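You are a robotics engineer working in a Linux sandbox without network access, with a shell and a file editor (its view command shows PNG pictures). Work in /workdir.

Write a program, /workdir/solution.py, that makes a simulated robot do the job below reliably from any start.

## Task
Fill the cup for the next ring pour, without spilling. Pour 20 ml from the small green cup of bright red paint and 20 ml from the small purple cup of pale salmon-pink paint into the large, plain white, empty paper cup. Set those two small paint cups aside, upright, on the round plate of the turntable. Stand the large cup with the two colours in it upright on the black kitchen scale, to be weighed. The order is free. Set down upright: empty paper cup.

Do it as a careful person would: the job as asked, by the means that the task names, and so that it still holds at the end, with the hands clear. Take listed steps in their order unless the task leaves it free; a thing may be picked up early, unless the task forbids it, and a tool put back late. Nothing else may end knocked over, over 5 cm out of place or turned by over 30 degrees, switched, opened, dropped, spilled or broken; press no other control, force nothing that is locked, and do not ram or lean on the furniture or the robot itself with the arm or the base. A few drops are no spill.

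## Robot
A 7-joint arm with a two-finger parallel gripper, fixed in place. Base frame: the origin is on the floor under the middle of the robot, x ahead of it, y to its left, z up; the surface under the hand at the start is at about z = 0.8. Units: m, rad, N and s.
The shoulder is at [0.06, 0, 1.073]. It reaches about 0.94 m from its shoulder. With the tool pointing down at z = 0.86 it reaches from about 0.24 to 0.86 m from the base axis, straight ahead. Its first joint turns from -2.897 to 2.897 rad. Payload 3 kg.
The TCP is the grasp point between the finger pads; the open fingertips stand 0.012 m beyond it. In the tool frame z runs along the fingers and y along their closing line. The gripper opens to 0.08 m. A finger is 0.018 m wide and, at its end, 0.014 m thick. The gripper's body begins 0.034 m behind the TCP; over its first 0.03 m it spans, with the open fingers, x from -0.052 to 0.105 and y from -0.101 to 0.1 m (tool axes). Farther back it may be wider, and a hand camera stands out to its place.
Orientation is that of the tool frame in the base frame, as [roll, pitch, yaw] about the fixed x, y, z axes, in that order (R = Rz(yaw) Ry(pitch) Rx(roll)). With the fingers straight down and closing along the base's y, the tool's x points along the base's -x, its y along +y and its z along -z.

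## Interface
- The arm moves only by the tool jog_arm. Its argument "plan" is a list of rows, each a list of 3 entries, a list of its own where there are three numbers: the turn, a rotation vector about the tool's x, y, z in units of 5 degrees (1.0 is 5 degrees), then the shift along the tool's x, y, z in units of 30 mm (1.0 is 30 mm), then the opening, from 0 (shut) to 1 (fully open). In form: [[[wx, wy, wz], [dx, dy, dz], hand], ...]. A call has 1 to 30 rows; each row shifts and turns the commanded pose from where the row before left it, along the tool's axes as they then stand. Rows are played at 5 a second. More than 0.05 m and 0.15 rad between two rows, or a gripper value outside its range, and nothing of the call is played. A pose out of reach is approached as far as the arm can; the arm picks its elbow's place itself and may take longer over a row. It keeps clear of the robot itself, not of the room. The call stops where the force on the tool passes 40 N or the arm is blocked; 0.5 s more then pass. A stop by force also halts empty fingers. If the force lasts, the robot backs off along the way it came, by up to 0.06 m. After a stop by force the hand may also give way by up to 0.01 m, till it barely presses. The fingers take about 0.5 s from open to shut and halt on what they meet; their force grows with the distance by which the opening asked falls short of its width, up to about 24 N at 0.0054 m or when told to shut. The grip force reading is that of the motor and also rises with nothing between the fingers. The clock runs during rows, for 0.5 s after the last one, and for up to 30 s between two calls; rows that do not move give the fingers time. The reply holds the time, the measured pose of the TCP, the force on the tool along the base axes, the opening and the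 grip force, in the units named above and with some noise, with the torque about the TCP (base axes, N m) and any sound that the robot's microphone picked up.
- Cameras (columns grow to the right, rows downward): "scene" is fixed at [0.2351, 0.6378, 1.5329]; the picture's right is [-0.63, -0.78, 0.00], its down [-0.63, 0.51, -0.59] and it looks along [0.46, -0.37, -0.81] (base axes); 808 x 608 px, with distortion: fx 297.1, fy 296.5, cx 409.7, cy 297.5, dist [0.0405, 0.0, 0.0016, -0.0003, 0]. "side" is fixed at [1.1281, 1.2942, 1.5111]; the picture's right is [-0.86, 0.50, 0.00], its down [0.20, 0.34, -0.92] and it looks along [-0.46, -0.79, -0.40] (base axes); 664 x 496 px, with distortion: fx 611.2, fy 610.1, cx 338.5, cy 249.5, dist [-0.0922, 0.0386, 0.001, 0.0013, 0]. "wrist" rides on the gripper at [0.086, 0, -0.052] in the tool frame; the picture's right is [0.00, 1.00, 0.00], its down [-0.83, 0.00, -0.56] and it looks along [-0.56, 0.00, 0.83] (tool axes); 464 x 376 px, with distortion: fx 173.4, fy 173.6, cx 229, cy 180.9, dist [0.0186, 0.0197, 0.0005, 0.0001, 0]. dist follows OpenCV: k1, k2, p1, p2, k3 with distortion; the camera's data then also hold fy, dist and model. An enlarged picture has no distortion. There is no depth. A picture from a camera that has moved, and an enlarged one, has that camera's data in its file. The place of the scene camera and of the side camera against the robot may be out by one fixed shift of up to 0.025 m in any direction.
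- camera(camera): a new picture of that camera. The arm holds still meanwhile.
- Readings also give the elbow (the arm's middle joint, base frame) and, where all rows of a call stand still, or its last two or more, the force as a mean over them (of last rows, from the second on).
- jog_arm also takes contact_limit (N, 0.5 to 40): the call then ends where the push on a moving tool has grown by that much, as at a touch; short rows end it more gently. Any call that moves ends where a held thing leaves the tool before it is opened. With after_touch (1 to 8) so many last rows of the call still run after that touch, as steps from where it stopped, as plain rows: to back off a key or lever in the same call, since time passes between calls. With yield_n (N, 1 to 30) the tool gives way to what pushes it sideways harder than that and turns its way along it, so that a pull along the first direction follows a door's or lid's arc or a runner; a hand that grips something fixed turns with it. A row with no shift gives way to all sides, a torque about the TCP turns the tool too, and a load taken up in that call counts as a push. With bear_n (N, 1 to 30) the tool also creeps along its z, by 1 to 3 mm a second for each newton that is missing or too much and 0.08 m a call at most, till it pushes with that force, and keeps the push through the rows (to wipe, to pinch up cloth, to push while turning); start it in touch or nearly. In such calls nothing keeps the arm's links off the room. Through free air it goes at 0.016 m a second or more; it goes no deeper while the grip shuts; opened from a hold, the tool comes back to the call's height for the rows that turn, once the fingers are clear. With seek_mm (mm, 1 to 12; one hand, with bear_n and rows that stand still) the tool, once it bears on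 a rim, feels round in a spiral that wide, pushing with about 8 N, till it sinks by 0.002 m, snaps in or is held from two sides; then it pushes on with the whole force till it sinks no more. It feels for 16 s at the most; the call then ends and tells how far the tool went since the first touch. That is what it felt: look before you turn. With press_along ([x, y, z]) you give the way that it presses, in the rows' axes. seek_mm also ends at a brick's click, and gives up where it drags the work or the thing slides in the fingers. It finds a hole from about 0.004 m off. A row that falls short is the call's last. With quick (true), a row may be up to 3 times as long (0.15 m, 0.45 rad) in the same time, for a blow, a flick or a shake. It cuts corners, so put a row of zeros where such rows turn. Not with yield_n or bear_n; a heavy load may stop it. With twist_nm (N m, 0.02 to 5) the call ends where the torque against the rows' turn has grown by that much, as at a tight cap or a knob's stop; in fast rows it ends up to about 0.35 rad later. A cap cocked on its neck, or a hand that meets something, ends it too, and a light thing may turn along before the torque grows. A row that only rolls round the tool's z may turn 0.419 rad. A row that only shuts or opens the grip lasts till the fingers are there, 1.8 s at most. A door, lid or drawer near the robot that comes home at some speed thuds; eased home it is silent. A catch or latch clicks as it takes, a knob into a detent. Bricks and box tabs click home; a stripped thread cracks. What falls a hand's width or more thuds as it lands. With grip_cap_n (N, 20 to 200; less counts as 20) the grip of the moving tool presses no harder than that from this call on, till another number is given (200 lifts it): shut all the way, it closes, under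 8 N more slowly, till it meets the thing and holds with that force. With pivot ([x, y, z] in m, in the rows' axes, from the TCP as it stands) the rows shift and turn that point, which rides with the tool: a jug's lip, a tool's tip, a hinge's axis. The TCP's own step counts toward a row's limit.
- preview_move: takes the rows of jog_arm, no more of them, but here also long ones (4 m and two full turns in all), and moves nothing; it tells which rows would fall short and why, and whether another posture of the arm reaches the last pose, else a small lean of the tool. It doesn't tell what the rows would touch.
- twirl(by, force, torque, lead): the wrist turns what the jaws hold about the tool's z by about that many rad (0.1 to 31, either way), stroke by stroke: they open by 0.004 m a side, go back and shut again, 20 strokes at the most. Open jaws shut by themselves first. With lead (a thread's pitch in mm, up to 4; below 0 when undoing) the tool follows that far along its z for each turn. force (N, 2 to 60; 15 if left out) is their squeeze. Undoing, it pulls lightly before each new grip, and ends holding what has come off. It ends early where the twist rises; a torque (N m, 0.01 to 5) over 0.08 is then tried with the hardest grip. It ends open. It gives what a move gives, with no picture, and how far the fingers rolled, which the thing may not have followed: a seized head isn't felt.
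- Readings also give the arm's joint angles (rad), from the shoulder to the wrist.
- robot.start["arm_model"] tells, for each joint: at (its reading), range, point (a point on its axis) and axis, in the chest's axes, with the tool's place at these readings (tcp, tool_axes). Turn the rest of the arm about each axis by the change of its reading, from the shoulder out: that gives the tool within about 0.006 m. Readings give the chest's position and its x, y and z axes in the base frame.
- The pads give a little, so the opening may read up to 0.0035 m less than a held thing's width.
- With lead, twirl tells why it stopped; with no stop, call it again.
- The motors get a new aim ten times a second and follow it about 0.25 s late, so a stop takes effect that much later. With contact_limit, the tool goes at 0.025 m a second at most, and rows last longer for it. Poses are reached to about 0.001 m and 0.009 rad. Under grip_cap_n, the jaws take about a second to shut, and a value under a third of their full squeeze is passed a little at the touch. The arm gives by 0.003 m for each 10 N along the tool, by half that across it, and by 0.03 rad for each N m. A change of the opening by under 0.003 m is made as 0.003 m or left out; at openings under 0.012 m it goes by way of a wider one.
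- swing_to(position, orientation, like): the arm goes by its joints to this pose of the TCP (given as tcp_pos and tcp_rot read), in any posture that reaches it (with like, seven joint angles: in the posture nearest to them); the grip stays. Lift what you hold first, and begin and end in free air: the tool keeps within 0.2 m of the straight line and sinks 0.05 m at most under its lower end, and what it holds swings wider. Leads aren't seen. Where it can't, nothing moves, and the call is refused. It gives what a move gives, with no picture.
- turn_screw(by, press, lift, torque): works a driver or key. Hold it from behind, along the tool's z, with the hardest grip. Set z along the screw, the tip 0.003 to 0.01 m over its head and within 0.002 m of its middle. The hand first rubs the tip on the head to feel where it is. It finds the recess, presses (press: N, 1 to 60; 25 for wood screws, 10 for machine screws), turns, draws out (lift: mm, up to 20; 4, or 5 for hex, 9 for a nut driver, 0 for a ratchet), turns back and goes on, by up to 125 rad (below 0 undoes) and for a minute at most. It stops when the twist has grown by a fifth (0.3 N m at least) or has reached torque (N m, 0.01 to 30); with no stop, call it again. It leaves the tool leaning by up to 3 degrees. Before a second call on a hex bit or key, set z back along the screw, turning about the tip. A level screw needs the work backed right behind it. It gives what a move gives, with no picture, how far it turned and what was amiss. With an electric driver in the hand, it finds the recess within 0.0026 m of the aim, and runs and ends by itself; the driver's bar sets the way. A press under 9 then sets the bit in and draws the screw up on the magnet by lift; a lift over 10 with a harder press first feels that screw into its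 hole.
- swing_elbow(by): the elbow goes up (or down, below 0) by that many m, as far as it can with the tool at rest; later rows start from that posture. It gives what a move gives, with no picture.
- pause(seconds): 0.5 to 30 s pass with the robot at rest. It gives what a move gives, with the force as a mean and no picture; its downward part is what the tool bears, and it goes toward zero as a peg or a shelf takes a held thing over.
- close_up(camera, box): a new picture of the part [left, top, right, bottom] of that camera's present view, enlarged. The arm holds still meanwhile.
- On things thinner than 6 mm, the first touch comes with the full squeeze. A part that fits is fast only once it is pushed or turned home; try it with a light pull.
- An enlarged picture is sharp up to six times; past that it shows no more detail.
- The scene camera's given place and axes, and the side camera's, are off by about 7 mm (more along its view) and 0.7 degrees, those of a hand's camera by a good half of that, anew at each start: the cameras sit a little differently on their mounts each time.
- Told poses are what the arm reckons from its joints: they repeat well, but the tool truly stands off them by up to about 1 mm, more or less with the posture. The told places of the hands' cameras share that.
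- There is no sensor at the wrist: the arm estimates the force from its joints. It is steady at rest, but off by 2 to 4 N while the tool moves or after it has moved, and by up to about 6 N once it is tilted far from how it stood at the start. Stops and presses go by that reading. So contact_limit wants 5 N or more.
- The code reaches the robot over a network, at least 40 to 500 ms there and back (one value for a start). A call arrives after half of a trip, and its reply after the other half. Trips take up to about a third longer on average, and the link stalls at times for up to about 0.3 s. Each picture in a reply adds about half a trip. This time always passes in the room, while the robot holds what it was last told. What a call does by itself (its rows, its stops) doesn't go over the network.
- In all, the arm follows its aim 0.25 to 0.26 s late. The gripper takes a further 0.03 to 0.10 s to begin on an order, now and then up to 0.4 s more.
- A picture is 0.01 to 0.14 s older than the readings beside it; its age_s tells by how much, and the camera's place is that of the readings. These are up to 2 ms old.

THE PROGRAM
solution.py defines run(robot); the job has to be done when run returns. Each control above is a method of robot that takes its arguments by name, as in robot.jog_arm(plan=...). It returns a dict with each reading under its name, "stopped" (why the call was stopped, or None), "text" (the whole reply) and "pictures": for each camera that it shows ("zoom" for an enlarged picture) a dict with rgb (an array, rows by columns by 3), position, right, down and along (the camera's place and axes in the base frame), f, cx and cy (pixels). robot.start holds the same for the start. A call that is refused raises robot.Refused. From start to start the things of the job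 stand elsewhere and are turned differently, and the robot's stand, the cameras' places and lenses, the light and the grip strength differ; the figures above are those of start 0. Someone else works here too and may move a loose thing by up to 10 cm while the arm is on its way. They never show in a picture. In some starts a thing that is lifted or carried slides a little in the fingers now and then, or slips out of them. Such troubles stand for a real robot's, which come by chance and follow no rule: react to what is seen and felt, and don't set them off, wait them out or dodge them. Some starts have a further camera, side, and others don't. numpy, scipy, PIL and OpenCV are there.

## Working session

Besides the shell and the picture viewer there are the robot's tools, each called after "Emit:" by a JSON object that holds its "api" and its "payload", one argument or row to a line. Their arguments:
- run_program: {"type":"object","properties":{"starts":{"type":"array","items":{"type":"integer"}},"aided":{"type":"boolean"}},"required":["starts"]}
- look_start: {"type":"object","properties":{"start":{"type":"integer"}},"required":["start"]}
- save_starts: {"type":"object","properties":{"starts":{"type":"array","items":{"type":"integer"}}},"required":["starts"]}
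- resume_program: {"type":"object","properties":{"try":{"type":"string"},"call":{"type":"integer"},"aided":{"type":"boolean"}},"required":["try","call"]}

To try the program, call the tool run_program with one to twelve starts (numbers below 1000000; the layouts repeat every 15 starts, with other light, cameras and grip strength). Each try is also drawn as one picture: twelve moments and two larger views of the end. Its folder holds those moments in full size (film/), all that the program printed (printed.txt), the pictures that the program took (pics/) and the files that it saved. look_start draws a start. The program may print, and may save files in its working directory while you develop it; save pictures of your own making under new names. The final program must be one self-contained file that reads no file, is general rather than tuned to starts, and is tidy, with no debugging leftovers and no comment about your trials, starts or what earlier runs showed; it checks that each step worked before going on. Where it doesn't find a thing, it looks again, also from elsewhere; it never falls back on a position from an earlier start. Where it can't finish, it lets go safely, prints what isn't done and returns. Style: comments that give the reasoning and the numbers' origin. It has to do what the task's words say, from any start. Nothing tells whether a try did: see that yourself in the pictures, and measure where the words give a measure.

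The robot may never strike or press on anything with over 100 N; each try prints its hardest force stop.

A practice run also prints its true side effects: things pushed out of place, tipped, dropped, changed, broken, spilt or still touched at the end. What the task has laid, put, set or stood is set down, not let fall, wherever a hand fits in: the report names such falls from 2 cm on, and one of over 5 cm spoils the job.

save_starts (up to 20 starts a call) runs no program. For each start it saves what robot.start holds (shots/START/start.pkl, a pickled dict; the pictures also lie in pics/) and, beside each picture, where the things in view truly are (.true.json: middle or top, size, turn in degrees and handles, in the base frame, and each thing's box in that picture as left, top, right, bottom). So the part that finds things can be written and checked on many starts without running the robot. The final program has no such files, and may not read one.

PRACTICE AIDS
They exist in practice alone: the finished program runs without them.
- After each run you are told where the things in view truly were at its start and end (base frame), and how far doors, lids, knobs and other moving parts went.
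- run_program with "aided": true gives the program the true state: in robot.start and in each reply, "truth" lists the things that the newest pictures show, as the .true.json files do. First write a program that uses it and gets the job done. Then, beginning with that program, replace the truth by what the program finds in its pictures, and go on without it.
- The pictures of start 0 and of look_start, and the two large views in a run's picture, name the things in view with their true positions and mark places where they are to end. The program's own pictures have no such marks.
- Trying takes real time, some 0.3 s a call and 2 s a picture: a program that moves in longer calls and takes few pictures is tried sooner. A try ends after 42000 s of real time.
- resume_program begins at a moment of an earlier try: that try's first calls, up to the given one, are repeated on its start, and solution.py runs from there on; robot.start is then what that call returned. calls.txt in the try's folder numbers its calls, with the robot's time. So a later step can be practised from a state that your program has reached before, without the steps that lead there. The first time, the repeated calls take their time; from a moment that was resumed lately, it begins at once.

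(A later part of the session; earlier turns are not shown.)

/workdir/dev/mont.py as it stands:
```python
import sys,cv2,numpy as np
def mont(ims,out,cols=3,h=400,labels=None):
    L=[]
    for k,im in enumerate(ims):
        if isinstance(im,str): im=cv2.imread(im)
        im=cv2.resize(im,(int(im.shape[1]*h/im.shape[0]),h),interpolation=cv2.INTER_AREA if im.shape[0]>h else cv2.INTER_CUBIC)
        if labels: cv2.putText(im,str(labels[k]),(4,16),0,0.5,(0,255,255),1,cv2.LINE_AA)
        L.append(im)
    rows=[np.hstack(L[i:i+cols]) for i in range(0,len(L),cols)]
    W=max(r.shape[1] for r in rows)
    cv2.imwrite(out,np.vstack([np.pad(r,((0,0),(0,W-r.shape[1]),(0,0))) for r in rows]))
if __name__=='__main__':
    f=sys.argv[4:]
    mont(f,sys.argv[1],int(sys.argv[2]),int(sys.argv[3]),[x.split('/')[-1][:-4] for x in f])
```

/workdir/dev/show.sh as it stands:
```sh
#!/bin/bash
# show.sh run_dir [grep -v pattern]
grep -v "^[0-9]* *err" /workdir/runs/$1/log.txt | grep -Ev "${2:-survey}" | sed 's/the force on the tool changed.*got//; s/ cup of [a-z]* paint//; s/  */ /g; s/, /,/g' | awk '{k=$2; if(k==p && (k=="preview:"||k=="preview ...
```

```bash
cd /workdir && cat src/80_job.py dev/dbg.py dev/build.py dev/lib.py
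```

```text
# ------------------------------------------------------------------ the job

DOSE = 20 * 1.2         # g: 20 ml of a paint that weighs 1.2 g for each ml


class Thing:
    """Something to be found: at which height it stands, how it is spotted from afar
    and measured from near by, and the places where it is thought to be."""

    def __init__(self, name, level, spot, measure, radius, cup=None):
        self.name, self.level, self.spot, self.measure, self.radius = name, level, spot, measure, radius
        self.cup, self.top = cup, cup.top if cup else np.zeros(3)
        self.leads, self.pose = [], None

    def seen_at(self, pose):
        self.pose, self.level, self.leads = pose, pose.p[2], [pose.p]
        return pose


def cup_thing(cup):
    spot = spot_big if cup is BIG else partial(spot_small, cup)
    return Thing(cup.name, TABLE, spot, partial(measure_cup, cup), 0.065, cup)


class Job:
    def __init__(self, robot):
        self.arm = Arm(robot)
        self.big, self.red, self.salmon = (cup_thing(cup) for cup in (BIG, RED, SALMON))
        self.scale = Thing("scale", PAN, spot_scale, measure_scale, 0.17)
        self.plate = Thing("turntable", PLATE, spot_plate, measure_plate, 0.2)
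        self.held, self.grip = None, None       # the thing in the hand, and its pose in tool axes

    # ---------------------------------------------------------- looking

    def upright(self, yaw):
        """Tool axes that face this way and keep the held cup upright."""
        axes = self.grip.R.T
        return rot(UP * (yaw - np.arctan2(axes[1, 1], axes[0, 1]) + np.pi / 2)) @ axes

    def view_of(self, point, distance=0.32, aside=0.0):
        """A hand pose from which the point shows above the fingers and what they hold."""
        yaw = bearing(point) + aside
        if self.held:
            for yaw in yaw + np.array([0.0, np.pi, 1.6]):
                axes = self.upright(yaw)
                hand = Pose(point - axes @ (CAMERA + rot([0, 0.35, 0]) @ LOOK * distance), axes)
                if within_reach(hand):
                    break
            return hand
        back = max(0.45 * distance, span(point) - 0.6)
        axes = tool(yaw, 0.48 - np.arctan2(back, distance))
        return Pose(point - heading(yaw) * back + UP * distance - axes @ CAMERA, axes)

    def survey(self, things, again=False):
        """Looks over all the table within reach and notes where each thing may be.
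        A further round looks from other places, in case something stood in the way."""
        swings = np.array([-1.15, -0.6, 0.0, 0.6, 1.15] if again else [-0.85, -0.3, 0.3, 0.85])
        found = {thing: [] for thing in things}
        for swing in swings if bearing(self.arm.pose.p) < 0 else swings[::-1]:
            axes = self.upright(swing) if self.held else tool(swing, 0.1 if again else -0.1)
            self.arm.travel(Pose(at_height(SHOULDER, TABLE + 0.4) + heading(swing) * (0.55 if again else 0.4), axes))
            wide, tiles = [self.arm.picture()], []
            if any(thing.cup for thing in things):      # rims are too thin for the wide picture
                tiles = [self.arm.picture([116, top, 348, top + 188]) for top in (0, 100)]
            for thing in things:
                middle = at_height(SHOULDER, thing.level) + heading(swing) * 0.58
                for picture in tiles if thing.cup else wide:
                    found[thing] += thing.spot(picture, middle, 0.45)
        for thing in things:
            thing.leads = []
            for _, pose in sorted(found[thing], key=lambda entry: -entry[0]):
                if 0.15 < span(pose.p) < 1.0 and all(span(pose.p, lead) > 0.05 for lead in thing.leads):
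                    thing.leads.append(pose.p)
            log("survey", thing.name, [lead[:2].round(3).tolist() for lead in thing.leads[:3]])  # DBG

    def inspect(self, thing, place, aside=0.0):
        """Measures the thing if it is at this place, or was pushed a little way from it."""
        arm = self.arm
        arm.travel(self.view_of(place + thing.top, 0.3 if thing.cup else 0.34, aside))
        pose = thing.measure(arm.zoom(place + thing.top, thing.radius), place)
        if pose and span(pose.p, place) < 0.04:
            return pose
        around = thing.spot(arm.zoom(place + thing.top, thing.radius + 0.11), place, thing.radius + 0.13)
        for _, rough in sorted(around, key=lambda entry: -entry[0])[:2]:
            if span(rough.p, place) > 0.015:
                arm.travel(self.view_of(rough.p + thing.top, 0.3 if thing.cup else 0.34, aside))
                pose = thing.measure(arm.zoom(rough.p + thing.top, thing.radius), rough.p)
                if pose:
                    return pose
        return None

    def locate(self, thing):
        """The thing's pose as it is now. The hand stays where it saw it from."""
        for attempt, aside in enumerate((0.0, 0.7, -0.7)):
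            if attempt:
                self.survey([thing], again=attempt == 1)
            for lead in thing.leads[:3]:
                pose = self.inspect(thing, lead, aside)
                if pose:
                    log("located", thing.name, pose.p.round(4), round(np.degrees(pose.yaw)), true_of(thing, pose))  # DBG
                    return thing.seen_at(pose)
                log("not at", thing.name, lead.round(3))  # DBG
        raise Trouble(f"the {thing.name} is not to be found")

    def calibrate(self):
        """The wrist camera sits some millimetres off its told place. The large cup's
        rim, seen from three sides and two heights, shows by how much."""
        arm = self.arm
        for attempt in range(5):
            if attempt in (2, 4) or not self.big.leads:
                self.survey([self.big], again=True)
            if not self.big.leads:
                continue
            place, views = self.big.leads[0], []
            arm.mount = Pose(np.zeros(3))
            for spin, pitch, distance, aside in [(0, 0, 0.32, 0), (1.4, -0.2, 0.19, 0.35),
                                                 (0, 0, 0.18, 0), (-1.4, -0.2, 0.19, -0.35)]:
                axes = tool(bearing(place) + spin, pitch)
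                arm.travel(Pose(place + BIG.top - axes @ (CAMERA + distance * (LOOK + [0, aside, 0])), axes))
                picture = arm.zoom(place + BIG.top, 0.07)
                trace = trace_big(picture, place)
                if trace is None:
                    break
                views.append((picture, trace))
                arm.mount, place, share = fit_mount(views, place)
            log("calibration", len(views), arm.mount.p.round(4), np.degrees(rotvec(arm.mount.R)).round(2), views and round(share, 2))  # DBG
            if len(views) == 4 and share > 0.6 and np.linalg.norm(arm.mount.p) < 0.025:
                self.big.seen_at(Pose(place))
                return
            arm.rise(TABLE + 0.3)               # the cup has been moved, or this wasn't it
            around = spot_big(arm.zoom(place + BIG.top, 0.18), place, 0.2)
            self.big.leads = [around[0][1].p] if around and attempt == 0 else self.big.leads[1:]
        raise Trouble(f"the {self.big.name} is not to be found")

    def surroundings(self, point):
        """What stands round the point, by stereo from where the hand is."""
        arm, middle = self.arm, self.arm.pose
        pictures = [arm.zoom(point, 0.19)]
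        for shift in ([0, 0.04, 0], [0.04, 0, 0], [0, -0.04, 0], [-0.04, 0, 0]):
            arm.move(Pose(middle(shift), middle.R))
            pictures.append(arm.zoom(point, 0.19))
        return raised_points(pictures[0], pictures[1:])

    def check_grip(self):
        """Measures the held cup anew, since it may have slid."""
        arm, cup = self.arm, self.held.cup
        for radius in (0.01, 0.03):
            picture = arm.zoom((arm.pose @ self.grip)(cup.top), cup.radii.max() + radius, blank=cup is BIG)
            grip = measure_grip(cup, picture, arm.pose, self.grip)
            if grip:
                self.grip = grip
                true_of(self.held, arm.pose @ grip, True)  # DBG
                return
        log("rim not seen in hand", arm.width)  # DBG

    # ---------------------------------------------------------- taking and setting down

    def take(self, thing):
        arm, cup = self.arm, thing.cup
        for _ in range(5):
            pose = self.locate(thing)
            grasps = ranked_grasps(cup, pose, self.surroundings(pose.p + cup.top))
            for hand, opening in grasps[:12]:
                if arm.can_travel(hand):
                    break
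            else:
                continue
            arm.opening = opening
            arm.travel(hand.shifted(UP * HOVER))
            now = confirm_cup(cup.near_marks, arm.zoom(pose.p + cup.top, 0.06), pose)
            log("hover", now and (1000 * (now.p - pose.p)).round(1))  # DBG
            if now is None:
                self.let_go()
                continue
            hand = hand.shifted(now.p - pose.p)
            arm.move(hand.shifted(UP * 0.032))
            if arm.play(way(arm.pose, hand, 0.004), contact_limit=8):
                self.let_go()
                continue
            arm.set_fingers(0.0, grip_cap_n=20)
            log("shut", arm.width, arm.reply["finger_force"], arm.reply["contact_force"])  # DBG
            self.held, self.grip = thing, arm.pose.inverse() @ standing(now.p, pose.yaw if cup is BIG else now.yaw)
            self.check_grip()
            arm.move(arm.pose.shifted(UP * 0.02), 0.008)
            self.check_grip()
            arm.rise()
            self.check_grip()
            return
        raise Trouble(f"the {thing.name} could not be taken")

    def let_go(self, opening=None):
        """Opens the fingers a little, draws the hand straight up and opens it fully."""
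        arm = self.arm
        if opening:
            arm.set_fingers(opening)
        self.held = self.grip = None
        arm.move(arm.pose.shifted(UP * HOVER), 0.012)
        arm.opening = OPEN
        arm.rise()

    def set_down(self, places):
        arm, thing = self.arm, self.held
        for place in places[:12]:
            hand = place @ self.grip.inverse()
            if arm.can_travel(hand):
                break
        else:
            raise Trouble(f"no place to set the {thing.name} down")
        arm.travel(hand.shifted(UP * 0.03))
        self.check_grip()
        hand = place @ self.grip.inverse()
        arm.move(hand.shifted(UP * 0.005), 0.012)
        touched = arm.play([hand.shifted(UP * z) for z in np.arange(0.004, -0.006, -0.0007)], contact_limit=5)
        log("down", touched, (1000 * (arm.pose.p - hand.p)).round(1), arm.reply["contact_force"])  # DBG
        self.let_go(min(arm.width + 0.02, OPEN))
        thing.seen_at(place)

    def set_on_plate(self, for_pouring=False):
        plate = self.locate(self.plate)
        others = [t.pose(t.cup.shell()) for t in (self.red, self.salmon) if t is not self.held and t.level == PLATE]
        obstacles = np.concatenate(others + [np.zeros((0, 3))])
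        self.set_down(ranked_places(plate(circle(0.07, count=12)), self.grip, obstacles, for_pouring))

    def set_on_scale(self):
        scale = self.locate(self.scale)
        # A little beyond the pan's middle, so that the cup hides less of the display.
        self.set_down(ranked_places([scale(PAN_MIDDLE + [0.015, 0, 0])], self.grip, np.zeros((0, 3))))

    # ---------------------------------------------------------- pouring

    def weigh(self):
        return read_grams(self.arm.zoom(self.scale.pose(FIELD.p), 0.035), self.scale.pose)

    def pour(self):
        arm, cup = self.arm, self.held.cup
        scale = self.locate(self.scale)
        big = self.locate(self.big)
        self.check_grip()
        for path in ranked_pours(cup, self.grip, big, scale, arm.told @ arm.mount):
            if arm.can_travel(path(0), [path(tilt) for tilt in POUR_TILTS]):
                break
        else:
            raise Trouble("no way to pour with the display in view")
        arm.travel(path(0))
        self.check_grip()
        path.grip = self.grip
        arm.move(path(0))
        tilt = np.radians(20)
        arm.play([path(t) for t in np.linspace(0, tilt, 8)])
        before = self.weigh()
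        history = []
        while tilt < POUR_TILTS[-1]:
            grams = self.weigh()
            if grams is None:
                log("unreadable")  # DBG
                break
            history.append((arm.time, grams - before))
            TRACE.append((round(arm.time - history[0][0], 1), round(float(np.degrees(tilt)), 1), round(float(np.degrees((arm.pose @ self.grip).tilt)), 1), grams - before))  # DBG
            recent = np.array([entry for entry in history if entry[0] > arm.time - 3] if len(history) > 1 else [])
            rate = np.polyfit(*recent.T, 1)[0] if len(recent) > 1 else 0.0
            missing = DOSE - (grams - before)
            if missing < 0.5 + 1.0 * rate:
                break
            step = 1.5 if grams == before else np.clip((missing + 1 - 3.5 * rate) / 6, 0, 1)
            if step > 0.2:
                tilt += np.radians(step)
                arm.play([path(tilt)])
            else:
                arm.wait(0.5)
        back = max(tilt - np.radians(20), 0)
        arm.play([path(t) for t in np.linspace(tilt, back, 5)[1:]])
        for _ in range(4):
            TRACE.append((round(arm.time - history[0][0], 1), self.weigh()))  # DBG
            arm.wait(1)
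        log("pour", before, TRACE); TRACE.clear()  # DBG
        self.check_grip()
        arm.play([path(t) for t in np.linspace(back, 0, 8)[1:]])

    def run(self):
        self.survey([self.big, self.red, self.salmon, self.scale, self.plate])
        self.calibrate()
        self.take(self.big)
        self.set_on_scale()
        for thing in (self.salmon, self.red):
            self.take(thing)
            if not ready_to_pour(self.grip):
                self.set_on_plate(for_pouring=True)
                self.take(thing)
            self.pour()
            self.set_on_plate()
        for thing in (self.red, self.salmon, self.big, self.scale):
            self.locate(thing)
        log("final", self.weigh(), self.arm.time)  # DBG


def run(robot):
    job = Job(robot)
    JOB[:] = [job]  # DBG
    try:
        job.run()
    except Trouble as trouble:
        print("Not done:", trouble)
np.set_printoptions(precision=4, suppress=True, linewidth=250, legacy='1.25')
JOB=[]; TRACE=[]
NAMES={"large white cup":"empty pouring cup","green cup of red paint":"red paint cup","purple cup of salmon paint":"salmon paint cup","scale":"kitchen scale","turntable":"turntable plate"}
import time as _time
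def log(*a):
    with open('log.txt','a') as f: print('%.0f'%(JOB[0].arm.time if JOB else 0),*a,file=f)
def true_of(thing,pose,say=False):
    t={t['name']:t for t in JOB[0].arm.reply.get('truth') or []}.get(NAMES[thing.name])
    if not t: return ''
    off={RED:(17.6,[0.0015,-0.001]),SALMON:(61,[0.0035,0.0018])}.get(thing.cup,(0,[0,0]))
    c=pose([*off[1],thing.top[2]/2]); txt='err %s yaw %.0f tilt %.0f/%s'%((1000*(c-np.array(t.get('centre',t.get('top'))))).round(0),np.degrees(wrap(pose.yaw-np.radians(t['yaw']+off[0]))),np.degrees(pose.tilt),t.get('tilt'))
    if say: log('   ',txt)
    return txt
import glob,sys,re
parts=[open(f).read().strip('\n') for f in sorted(glob.glob('/workdir/src/*.py'))]
src='\n\n\n'.join(parts)+'\n'
if 'final' in sys.argv: src=''.join(l for l in src.splitlines(True) if not l.rstrip().endswith('# DBG'))
else: src+='\n\n'+open('/workdir/dev/dbg.py').read()
for f in sys.argv[1:]:
    if f.endswith('.py'): src+='\n\n'+open(f).read()
compile(src,'solution.py','exec'); open('/workdir/solution.py','w').write(src); print(src.count('\n'),'lines')
import sys,glob,pickle,json,time
sys.path.insert(0,'/workdir/dev')
for f in sorted(glob.glob('/workdir/src/*.py')): exec(compile(open(f).read(),f,'exec'))
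from geo import data, load
from mont import mont
np.set_printoptions(precision=4, suppress=True, linewidth=170)
def truths(L):
    T={}
    for c in L:
        for t in c['truth'] or []: T[t['name']]=t
    return T
def draw(pic,pts,im=None,col=(0,255,0)):
    im=np.ascontiguousarray(pic.rgb[...,::-1].astype('u1')) if im is None else im
    for u in pic.project(pts).reshape(-1,2):
        if np.all(np.abs(u)<5000): cv2.circle(im,(int(u[0]*16),int(u[1]*16)),12,col,-1,cv2.LINE_AA,4)
    return im
MOUNTS=pickle.load(open('/workdir/dev/mounts.pkl','rb'))
def pic(d,mount=np.zeros(6),opening=0.08):
    return Picture(d,told_eye(d)@(mount if isinstance(mount,Pose) else mounted(np.array(mount[:6])))).hide([Pose(d['p'],d['R'])(x) for x in hand_outlines(opening)])
def u8(im,gain=1.): return np.ascontiguousarray(np.clip(np.nan_to_num(im)[...,::-1]*gain,0,255).astype('u1'))
def topview(P,c,half=0.22,extra=()):
    im=np.zeros((330,330,3),'u1'); k=165/half
    col=cv2.applyColorMap(np.clip((P[:,2]-TABLE)/0.16*255,0,255).astype('u1')[:,None],cv2.COLORMAP_JET)[:,0] if len(P) else []
    for i in np.argsort(P[:,2]): cv2.circle(im,(int(165-(P[i,1]-c[1])*k),int(165-(P[i,0]-c[0])*k)),1,col[i].tolist(),-1)
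    for q in extra: cv2.circle(im,(int(165-(q[1]-c[1])*k),int(165-(q[0]-c[0])*k)),1,(255,255,255),-1)
    return im
import re
log=print
_d=data('/workdir/runs/009_start0')[0]; TOLD=Pose(_d['p'],_d['R']).inverse()@told_eye(_d)
def runpic(run,n,width=0.08):
    d=load(glob.glob(f'/workdir/runs/{run}/pics/{n:03d}_*.png')[0])
    m=re.findall(r'calibration 4 \[(.*?)\] \[(.*?)\]',open(f'/workdir/runs/{run}/log.txt').read())
    mount=mounted(np.r_[np.array(m[-1][0].split(),float),np.radians(np.array(m[-1][1].split(),float))]) if m else Pose(np.zeros(3))
    hand=told_eye(d)@TOLD.inverse(); p=Picture(d,told_eye(d)@mount).hide([hand(x) for x in hand_outlines(width) if width]); p.hand=hand
    return p
```

```bash
cd /workdir && dev/show.sh 015_start1 "xxx" 400; echo ======; dev/show.sh 015_start0 "grip" 600; echo =====;  dev/show.sh 015_start2 "xxx" 400
```

```text
16 survey large white cup [[0.478,0.345]]
16 survey green [[0.804,0.241]]
16 survey purple [[0.558,0.173],[0.724,-0.055],[0.81,-0.035]]
16 survey scale [[0.959,0.267],[0.662,0.214]]
16 survey turntable [[0.356,0.619],[0.656,-0.316],[0.548,0.595]]
41 calibration 4 [ 0.0036 -0.001 -0.0018] [-0.44 0.29 0.34] 0.9
46 located large white cup [0.4765 0.3534 0.8 ] -3 err [ 1. -2. 0.] yaw 62 tilt 0/0
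53 grasps 26 [(0.0426,0.026,[0.07,0.14,-0.0]),(0.0256,0.026,[-0.07,-0.14,0.0])]
58 hover [ 0.7 -0. 0. ]
63 shut 0.0033 19.7 [2.5,-0.2,0.6]
63 grip [1. 1. 1. 1.] [ 0.4 0. -1.1] [-0.4 -0.4 -0. ]
66 grip [1. 1. 1. 1.] [0. 0.1 0.3] [-0.1 0.1 -0. ]
68 grip [1. 1. 0.98 1. ] [ 0.2 -0.2 0.4] [-0.1 0.2 -0. ]
======
15 survey large white cup [[0.593,0.201]]
15 survey green [[0.906,0.153],[0.806,0.073]]
15 survey purple [[0.596,0.065],[0.85,-0.095],[0.918,-0.123]]
15 survey scale [[0.449,-0.102],[0.275,-0.105],[0.806,-0.136]]
15 survey turntable [[0.449,0.529],[0.233,-0.12],[0.851,0.579]]
38 calibration 4 [ 0.0014 -0.0005 0.0037] [-0.33 -0.19 0. ] 0.89
43 located large white cup [0.5956 0.2026 0.8 ] 2 err [1. 2. 0.] yaw -85 tilt 0/0
50 grasps 26 [(0.0361,0.026,[0.07,0.14,-0.0]),(0.0754,0.026,[-0.07,-0.14,0.0])]
54 hover [0.3 0.3 0. ]
60 shut 0.0046 23.4 [0.0,1.3,1.2]
69 located scale [ 0.4519 -0.0989 0.818 ] 0 err [2. 1. 9.] yaw 90 tilt 0/0
77 stopped: stopped in row 10: [1.3,0.7,1.9] [ 0.4895 -0.136 0.8903] 0.0046
77 down stopped in row 10: [ 1. -0.3 1.1] [1.3,0.7,1.9]
85 located purple [0.6004 0.066 0.8 ] 2 err [ 1. -0. 1.] yaw -0 tilt 0/0
91 grasps 142 [(0.0117,0.065,[0.08,-0.0,-0.1]),(0.0118,0.065,[0.08,0.0,-0.05])]
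96 hover [-1.2 -0. 0. ]
102 shut 0.0487 18.6 [2.1,0.3,0.3]
111 located scale [ 0.4513 -0.0996 0.818 ] 0 err [1. 0. 9.] yaw 90 tilt 0/0
112 located large white cup [ 0.4882 -0.0976 0.818 ] 0 err [1. 1. 0.] yaw -69 tilt 0/0
112 pours [(0.17,-45),(0.17,-40),(0.15,-50),(0.14,-60)]
162 pour 8 [(0.0,20.0,20.2,0),(1.2,21.5,21.4,0),(2.3,23.0,23.1,0),(3.4,24.5,24.5,0),(4.4,26.0,26.1,0),(5.4,27.5,27.2,0),(6.5,29.0,29.6,0),(7.5,30.5,30.4,0),(8.5,32.0,31.7,0),(9.5,33.5,33.8,0),(10.5,35.0,34.8,0),(11.6,36.5,36.4,0),(12.6,38.0,38.2,0),(13.7,39.5,39.4,0),(14.7,41.0,40.9,0),(15.7,42.5,42.7,0),(16.7,44.0,43.7,1),(17.8,45.0,45.4,2),(18.9,46.0,46.0,4),(19.9,47.0,47.1,6),(20.9,48.0,47.8,8),(22.1,49.0,49.2,10),(23.1,50.0,49.8,12),(24.1,51.0,50.9,14),(25.1,51.7,51.9,16),(26.1,52.0,52.0,18),(27.5,52.0,52.0,19),(28.5,52.3,52.0,20),(29.7,52.6,52.8,21),(31.0,52.6,52.8,22),(32.3,52.6,52.8,23)
172 located turntable [0.4488 0.5317 0.87 ] 0 err [-1. 2. 0.] yaw 90 tilt 0/None
182 stopped: stopped in row 12: [0.5,0.3,2.4] [0.4135 0.4689 0.9101] 0.0483
182 down stopped in row 12: [0.1 0.5 0.4] [0.5,0.3,2.4]
191 located green [0.913 0.1545 0.8 ] -72 err [2. 3. 1.] yaw 0 tilt 0/0
198 grasps 34 [(0.0091,0.076,[2.75,-0.0,0.45]),(0.0091,0.08,[2.92,-0.0,0.45])]
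211 share 0.67
211 hover [-0.4 -0.3 0. ]
218 shut 0.0524 19.0 [0.8,0.2,2.1]
229 located turntable [0.4488 0.5317 0.87 ] 0 err [-1. 2. 0.] yaw 91 tilt 0/None
247 stopped: stopped in row 11: [0.3,-0.3,1.1] [0.5075 0.4968 0.9158] 0.0524
247 down stopped in row 11: [ 0.1 -0.4 0.5] [0.3,-0.3,1.1]
255 located green [0.5086 0.4989 0.87 ] 136 err [ 1. 1. -0.] yaw -0 tilt 0/0
262 grasps 150 [(0.0184,0.066,[1.54,-0.0,-0.1]),(0.0242,0.066,[1.71,-0.0,-0.1])]
271 share 0.75
271 hover [-0.1 -0.6 0. ]
277 shut 0.05 18.5 [0.9,1.2,1.2]
290 located scale [ 0.4515 -0.0998 0.818 ] -1 err [1. 0. 9.] yaw 89 tilt 0/0
291 located large white cup [ 0.4877 -0.097 0.818 ] -3 err [1. 2. 0.] yaw -72 tilt 0/0
291 pours [(0.12,40),(0.1,35),(0.09,-45),(0.08,-40)]
346 pour 29 [(0.0,20.0,20.2,0),(1.3,21.5,21.6,0),(2.4,23.0,23.0,0),(3.4,24.5,24.4,0),(4.4,26.0,25.8,0),(5.6,27.5,27.8,0),(6.7,29.0,29.1,0),(7.8,30.5,30.4,0),(8.8,32.0,31.9,0),(9.8,33.5,33.7,0),(10.9,35.0,34.8,0),(11.9,36.5,36.3,3),(12.9,37.5,37.9,4),(14.0,38.5,38.2,5),(15.0,39.5,39.7,6),(16.0,40.5,40.7,3),(17.0,41.5,41.1,7),(18.1,42.5,42.6,7),(19.3,43.5,43.5,8),(20.3,44.5,44.5,9),(21.3,45.5,45.5,10),(22.4,46.5,46.5,11),(23.4,47.5,47.6,11),(24.4,48.5,48.6,12),(25.4,49.5,49.6,13),(26.6,50.5,50.4,15),(27.6,51.4,51.4,16),(28.6,52.1,52.0,16),(29.6,53.1,52.8,17),(30.7,54.1,54.2,18),(31.7,54.7,54.8,1
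359 not at turntable [0.449 0.532 0.87 ]
377 survey turntable [[0.45,0.529],[0.565,0.075],[0.892,0.246]]
386 not at turntable [0.45 0.529 0.87 ]
391 not at turntable [0.565 0.075 0.87 ]
=====
15 survey large white cup [[0.464,0.152]]
15 survey green [[0.84,0.211],[0.762,0.179]]
15 survey purple [[0.59,0.177],[0.838,-0.037],[0.802,0.009]]
15 survey scale [[0.707,0.234],[0.785,0.138],[0.839,-0.078]]
15 survey turntable [[0.401,0.631],[0.506,0.279],[0.707,-0.31]]
38 calibration 4 [ 0.0004 0.0004 -0.0033] [ 0.2 -0.39 0.08] 0.94
43 located large white cup [0.4627 0.1495 0.8 ] 0 err [2. 1. 0.] yaw -162 tilt 0/0
49 grasps 24 [(0.0192,0.026,[0.09,0.14,0.0]),(0.0762,0.026,[-0.09,-0.14,-0.0])]
53 hover [-0.1 0.6 0. ]
59 shut 0.0045 25.3 [-0.6,1.0,-0.2]
59 grip [0.9 0.98 0.98 0.88] [ 1.4 -0.5 -0.8] [-0.9 -0.6 -0.1]
61 grip [0.85 1. 0.88 0.88] [-2.2 0.5 -0.7] [0.7 1.5 0.1]
64 grip [0.98 0.98 0.98 0.95] [-0.8 0.3 0.7] [-0.2 -0.2 0.1]
66 not at scale [0.707 0.234 0.818]
68 not at scale [0.785 0.138 0.818]
```

```bash
cd /workdir && ls runs/015_start1/pics | head -30; ls runs/015_start0/pics | tail -20; python3 dev/mont.py v/a.png 4 376 $(ls runs/015_start1/pics/*wrist.png | head -5 | tail -4) $(ls runs/015_start2/pics/*wrist.png | head -5 | tail -4); cat dev/mont.py; cat dev/geo.py | head -40
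```

```text
000_scene.json
000_scene.png
000_side.json
000_side.png
000_wrist.json
000_wrist.png
001_wrist.json
001_wrist.png
003_wrist.json
003_wrist.png
004_zoom.json
004_zoom.png
005_zoom.json
005_zoom.png
008_wrist.json
008_wrist.png
009_zoom.json
009_zoom.png
010_zoom.json
010_zoom.png
012_wrist.json
012_wrist.png
013_zoom.json
013_zoom.png
014_zoom.json
014_zoom.png
017_wrist.json
017_wrist.png
018_zoom.json
018_zoom.png
380_zoom.json
380_zoom.png
382_wrist.json
382_wrist.png
385_wrist.json
385_wrist.png
387_wrist.json
387_wrist.png
389_wrist.json
389_wrist.png
391_wrist.json
391_wrist.png
395_zoom.json
395_zoom.png
396_zoom.json
396_zoom.png
398_zoom.json
398_zoom.png
399_zoom.json
399_zoom.png
import sys,cv2,numpy as np
def mont(ims,out,cols=3,h=400,labels=None):
    L=[]
    for k,im in enumerate(ims):
        if isinstance(im,str): im=cv2.imread(im)
        im=cv2.resize(im,(int(im.shape[1]*h/im.shape[0]),h),interpolation=cv2.INTER_AREA if im.shape[0]>h else cv2.INTER_CUBIC)
        if labels: cv2.putText(im,str(labels[k]),(4,16),0,0.5,(0,255,255),1,cv2.LINE_AA)
        L.append(im)
    rows=[np.hstack(L[i:i+cols]) for i in range(0,len(L),cols)]
    W=max(r.shape[1] for r in rows)
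    cv2.imwrite(out,np.vstack([np.pad(r,((0,0),(0,W-r.shape[1]),(0,0))) for r in rows]))
if __name__=='__main__':
    f=sys.argv[4:]
    mont(f,sys.argv[1],int(sys.argv[2]),int(sys.argv[3]),[x.split('/')[-1][:-4] for x in f])
import numpy as np, cv2, json, glob
from scipy.optimize import least_squares
np.set_printoptions(precision=4, suppress=True, linewidth=160)
def load(f):
    c=json.load(open(f[:-4]+'.json')); c={k:(np.array(v) if isinstance(v,list) else v) for k,v in c.items()}
    c['rgb']=np.ascontiguousarray(cv2.imread(f)[:,:,::-1]); return c
def project(c,P):
    d=np.asarray(P)-c['position']; z=d@c['along']; x=d@c['right']/z; y=d@c['down']/z
    if 'dist' in c:
        k1,k2,p1,p2,k3=c['dist']; r=x*x+y*y; g=1+r*(k1+r*(k2+r*k3))
        x,y=x*g+2*p1*x*y+p2*(r+2*x*x),y*g+p1*(r+2*y*y)+2*p2*x*y
    return np.stack([c['f']*x+c['cx'],c.get('fy',c['f'])*y+c['cy']],-1)
def back(c,uv,z):
    d=c['along']+np.outer((uv[:,0]-c['cx'])/c['f'],c['right'])+np.outer((uv[:,1]-c['cy'])/c['f'],c['down'])
    return c['position']+d*((z-c['position'][2])/d[:,2])[:,None]
def sample(img,uv):
    return cv2.remap(img,uv[...,0].astype('f4'),uv[...,1].astype('f4'),cv2.INTER_LINEAR,borderValue=(np.nan,)*3)
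def polar(c,img,cen,z,rs,n=180):
    a=np.arange(n)*2*np.pi/n
    P=np.stack([cen[0]+np.outer(np.cos(a),rs),cen[1]+np.outer(np.sin(a),rs),np.full((n,len(rs)),z)],-1)
    uv=project(c,P); return sample(img,uv),uv
def fit(cs,pts,x0):
    def f(x): return np.concatenate([np.linalg.norm(back(c,u,x[2])[:,:2]-x[:2],axis=1)-x[3] for c,u in zip(cs,pts)])
    r=least_squares(f,x0,loss='cauchy',f_scale=0.0003); return r.x,np.median(np.abs(r.fun))
def circle(cs,x,feat,w=0.004):
    x=np.array(x)
    for it in range(4):
        pts=[]
        for c in cs:
            rs=x[3]+np.linspace(-w,w,81); im=cv2.GaussianBlur(c['rgb'].astype('f4'),(0,0),1)
            S,uv=polar(c,im,x,x[2],rs); s=feat(S); ok=np.isfinite(s).all(1); k=np.nanargmax(np.nan_to_num(s,nan=-1e9),1)
            pts.append(uv[np.arange(len(k)),k][ok])
        x,e=fit(cs,pts,x); w=max(0.0015,w*0.7)
    return x,e
import pickle
def data(run):
    L=pickle.load(open(run+'/data.pkl','rb'))
    for c in L: c['rgb']=cv2.imdecode(c.pop('png'),1)
    return L
```

View /workdir/v/a.png

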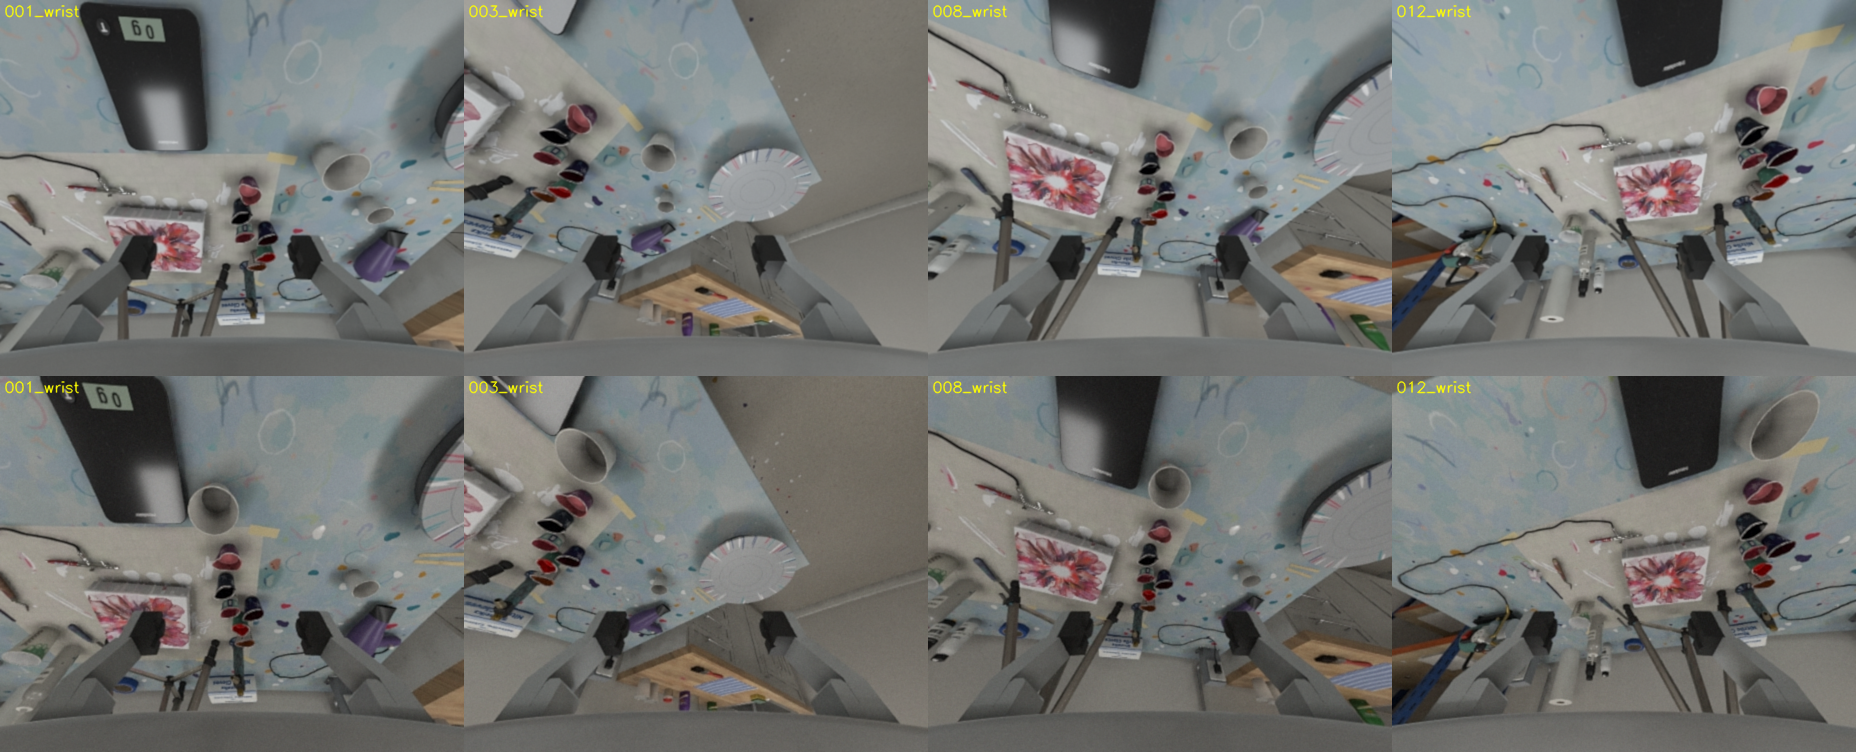

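```bash
cd /workdir && cat dev/collect.py; ls runs/015_start0/pics | grep png | tail -22 | tr '\n' ' '; python3 dev/mont.py v/a.png 4 376 $(ls runs/015_start0/pics/*.png | tail -12)
```

```text
import numpy as np, cv2, pickle, json
from scipy.spatial.transform import Rotation
def rot(v): return Rotation.from_rotvec(v).as_matrix()
def rotvec(R): return Rotation.from_matrix(R).as_rotvec()
DOWN=np.diag([-1.,1,-1]); UP=np.array([0,0,1.]); SH=np.array([0.06,0,1.073])
def wrap(a,low=-np.pi): return (a-low)%(2*np.pi)+low
def heading(a): return np.array([np.cos(a),np.sin(a),0.])
def az(p): return np.arctan2(p[1]-SH[1],p[0]-SH[0])
def tool(yaw,pitch=0.): return rot(UP*yaw)@rot([0,pitch,0])@DOWN
def split(p,R):
    x,y,z,w=Rotation.from_matrix(R@DOWN).as_quat(); yaw=2*np.arctan2(z,w)
    return np.r_[az(p),np.hypot(*(p-SH)[:2]),p[2],wrap(yaw-az(p),-2.35),rotvec(rot(-UP*yaw)@R@DOWN)[:2]]
def join(s):
    return np.r_[SH[:2],s[2]]+s[1]*heading(s[0]),rot(UP*(s[0]+s[3]))@rot([s[4],s[5],0])@DOWN
class Arm:
    def __init__(s,r): s.r=r; s.take(r.start); s.hand=1.; s.log=[]
    def take(s,o): s.o=o; s.p=np.array(o['tcp_pos']); s.R=Rotation.from_euler('xyz',o['tcp_rot']).as_matrix(); return o
    def move(s,p,R):
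        a,b=split(s.p,s.R),split(np.array(p),R); d=b-a
        n=int(np.ceil(max(np.linalg.norm([d[0]*max(a[1],b[1]),d[1],d[2]])/0.04,np.hypot(d[0]+d[3],np.linalg.norm(d[4:]))/0.12,1)))
        poses=[join(a+d*t) for t in np.arange(1,n+1)/n]
        for k in range(0,n,30):
            p,R=s.p,s.R; rows=[]
            for q,Q in poses[k:k+30]:
                rows.append([(rotvec(R.T@Q)/np.radians(5)).tolist(),(R.T@(q-p)/0.03).tolist(),s.hand]); p,R=q,Q
            o=s.take(s.r.jog_arm(plan=rows))
            if o['stopped']: print('STOP',o['stopped'])
        e=np.linalg.norm(s.p-p)
        if e>0.004: print('short',e,p,o['joint angles'])
    def pic(s,tag,box=None):
        o=s.r.camera(camera='wrist') if box is None else s.r.close_up(camera='wrist',box=[int(round(x)) for x in box])
        c=dict(o['pictures']['wrist' if box is None else 'zoom']); c['tag']=tag; c['p']=s.p; c['R']=s.R; c['truth']=o.get('truth'); c['q']=s.o['joint angles']
        c['png']=cv2.imencode('.png',c.pop('rgb'))[1]; s.log.append(c)
    def zoom(s,tag,P,rad):
        d=s.R.T@(P-s.p)-CAM; z=d@AL; u=229+173.4*d[1]/z; v=181+173.4*(d@DN)/z; h=173.4*rad/z
        s.pic(tag,[max(0,u-h),max(0,v-h),min(464,u+h),min(376,v+h)])
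CAM=np.array([0.086,0,-0.052]); AL=np.array([-0.5626,0,0.8267]); DN=np.array([-0.8267,0,-0.5626])
def view(c,dist):
    r=np.hypot(*(c-SH)[:2]); back=max(0.45*dist,r-0.6); eye=c-heading(az(c))*back+UP*dist
    R=tool(az(c),0.6-np.arctan2(back,dist)-0.12)
    return eye-R@CAM,R
def run(robot):
    a=Arm(robot); T={t['name']:t for t in robot.start['truth']}
    angles=[-0.87,-0.29,0.29,0.87]
    if az(a.p)>0: angles=angles[::-1]
    for an in angles:
        a.move(np.r_[SH[:2],1.15]+0.40*heading(an),tool(an,0.15))
        a.pic('wide')
        for box in ([116,0,348,188],[116,130,348,318]): a.pic('tile',box)
    big=np.array(T['empty pouring cup']['centre']); big[2]=0.884
    for spin,pitch,dist,du,dv in [(0,0,0.32,0,0),(0,0.5,0.2,0,-0.3),(1.4,-0.2,0.17,0.35,0),(-1.4,-0.2,0.17,-0.35,0),(0,0,0.16,0,0)]:
        R=tool(az(big)+spin,pitch)
        a.move(big-R@(CAM+dist*(AL+du*np.array([0,1,0])+dv*DN)),R); a.zoom('cal',big,0.07)
    a.move(np.r_[a.p[:2],1.06],a.R)
    for n,key,z,dist,rad in [('turntable plate','top',0.87,0.32,0.2),('kitchen scale pan','top',0.818,0.32,0.18),('salmon paint cup','centre',0.854,0.3,0.06),('red paint cup','centre',0.854,0.3,0.06)]:
        c=np.array(T[n][key]); c[2]=z
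        p,R=view(c,dist); a.move(p,R); a.zoom(n,c,rad)
        if 'cup' in n:
            a.zoom('stereo '+n,c,0.2)
            for dx,dy in [(0,0.04),(0,-0.04),(0.04,0),(-0.04,0)]:
                a.move(p+R@np.array([dx,dy,0]),R); a.zoom('stereo '+n,c,0.2)
            a.zoom(n,c,0.06)
    pickle.dump(a.log,open('data.pkl','wb'))
354_zoom.png 356_zoom.png 358_zoom.png 360_zoom.png 362_zoom.png 364_zoom.png 366_zoom.png 368_zoom.png 370_zoom.png 373_zoom.png 377_zoom.png 378_zoom.png 380_zoom.png 382_wrist.png 385_wrist.png 387_wrist.png 389_wrist.png 391_wrist.png 395_zoom.png 396_zoom.png 398_zoom.png 399_zoom.png 
```

View /workdir/v/a.png

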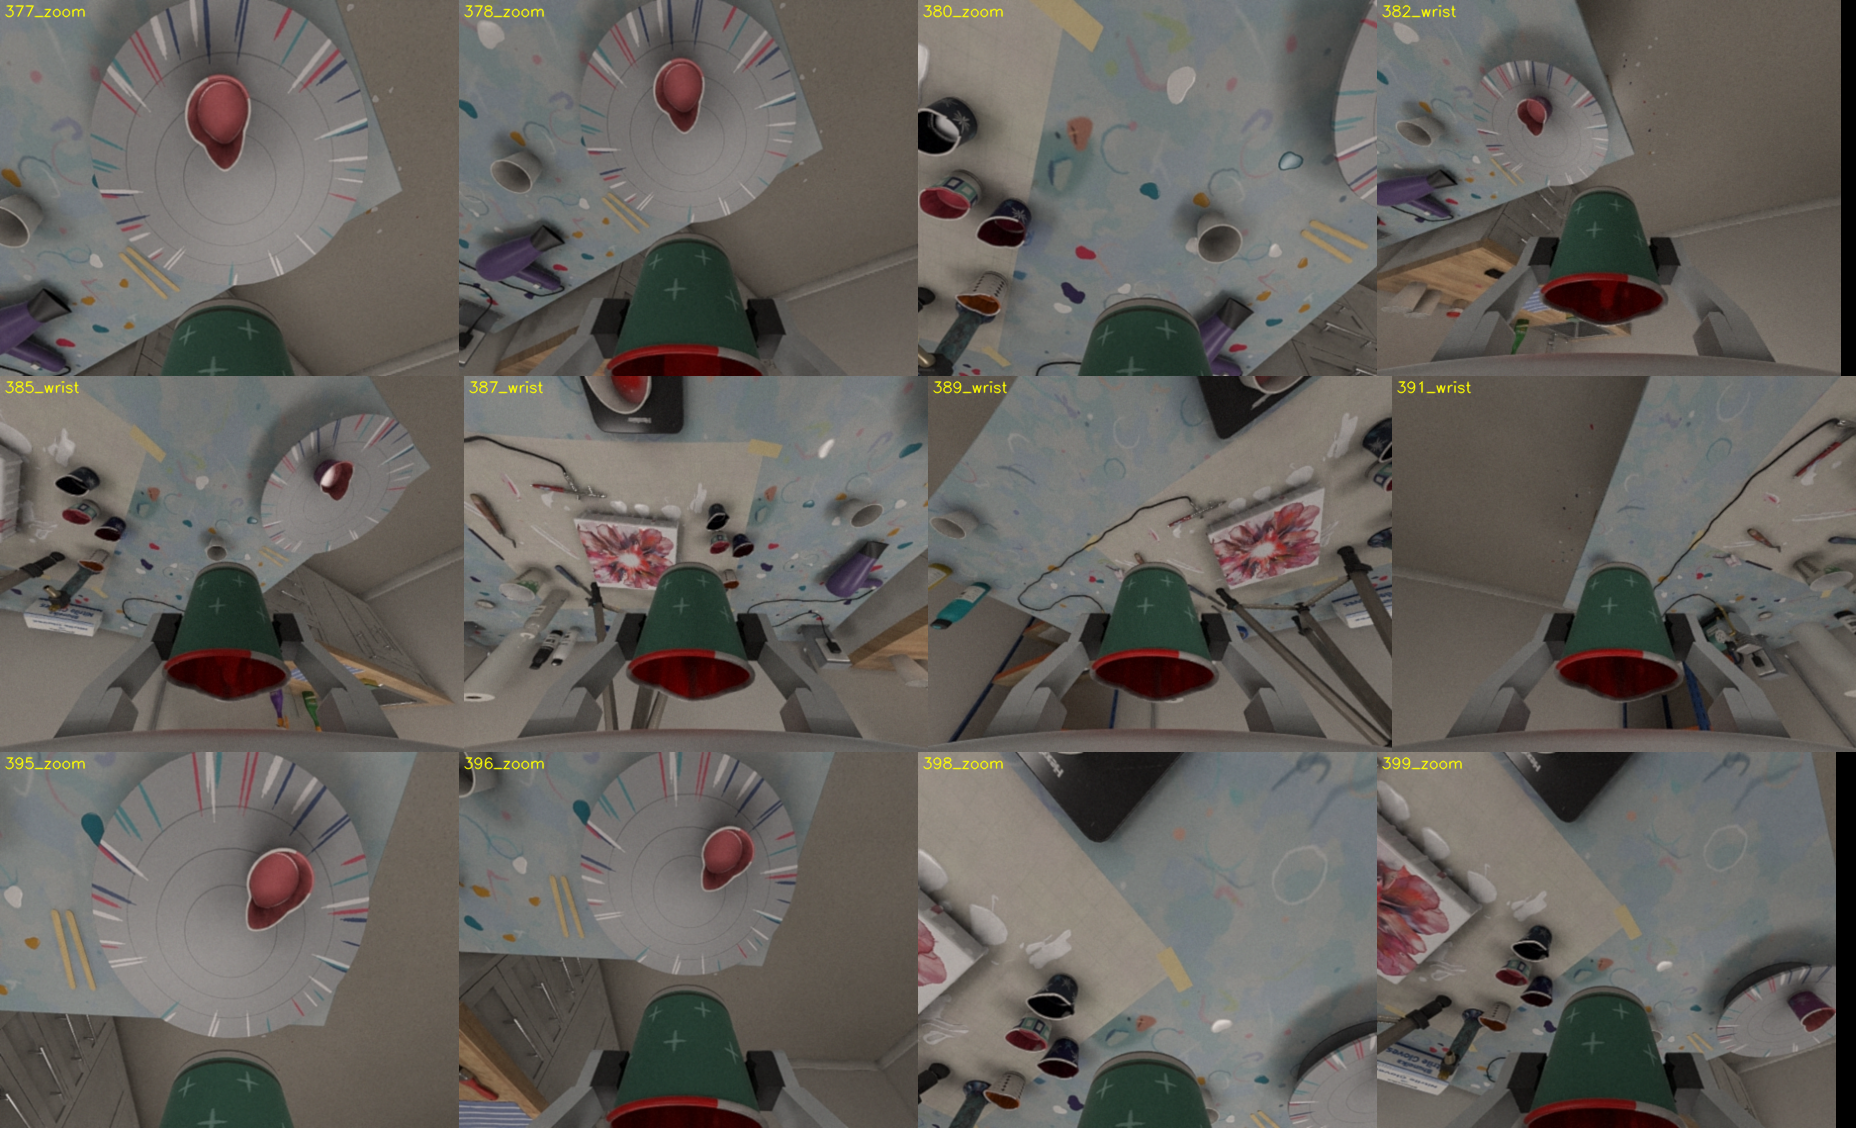

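```bash
cd /workdir && ls runs/015_start0 runs/015_start0/film; cat runs/015_start0/printed.txt; grep "pour 29" runs/015_start0/log.txt | sed 's/, /,/g' | cut -c 600-; python3 dev/mont.py v/a.png 4 300 runs/015_start0/pics/{320,330,340,350,360,370,373}_zoom.png 2>&1 | tail -1; ls runs/015_start0/pics | grep png | tail -60 | tr '\n' ' '
```

```text
runs/015_start0:
calls.txt
film
film.png
log.txt
pics
printed.txt
solution.py

runs/015_start0/film:
00_0s.png
01_30s.png
02_48s.png
03_75s.png
04_93s.png
05_121s.png
06_142s.png
07_182s.png
08_220s.png
09_279s.png
10_328s.png
11_398s.png
Not done: a move fell short (out of reach)
19),(32.7,55.1,55.2,21),(34.1,55.1,55.2,22),(35.4,55.1,55.2,23),(37.0,52),(38.9,None),(40.7,50),(42.5,50)]
AttributeError: 'NoneType' object has no attribute 'shape'
270_zoom.png 274_zoom.png 277_zoom.png 279_zoom.png 282_zoom.png 284_zoom.png 285_zoom.png 290_zoom.png 293_zoom.png 294_zoom.png 296_zoom.png 298_zoom.png 300_zoom.png 302_zoom.png 304_zoom.png 306_zoom.png 308_zoom.png 310_zoom.png 313_zoom.png 315_zoom.png 317_zoom.png 319_zoom.png 321_zoom.png 323_zoom.png 325_zoom.png 327_zoom.png 329_zoom.png 331_zoom.png 333_zoom.png 335_zoom.png 337_zoom.png 339_zoom.png 341_zoom.png 343_zoom.png 346_zoom.png 348_zoom.png 350_zoom.png 352_zoom.png 354_zoom.png 356_zoom.png 358_zoom.png 360_zoom.png 362_zoom.png 364_zoom.png 366_zoom.png 368_zoom.png 370_zoom.png 373_zoom.png 377_zoom.png 378_zoom.png 380_zoom.png 382_wrist.png 385_wrist.png 387_wrist.png 389_wrist.png 391_wrist.png 395_zoom.png 396_zoom.png 398_zoom.png 399_zoom.png 
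```

```bash
cd /workdir && python3 dev/mont.py v/a.png 5 260 runs/015_start0/pics/{290,300,321,323,329,350,364,366,368,370}_zoom.png; python3 dev/mont.py v/b.png 2 500 runs/015_start0/film/10_328s.png runs/015_start0/pics/373_zoom.png; python3 -c "
import cv2,numpy as np
a=cv2.imread('v/a.png');b=cv2.imread('v/b.png');W=max(a.shape[1],b.shape[1])
cv2.imwrite('v/a.png',np.vstack([np.pad(x,((0,0),(0,W-x.shape[1]),(0,0))) for x in (a,b)]))"
```

```text
(no output)
```

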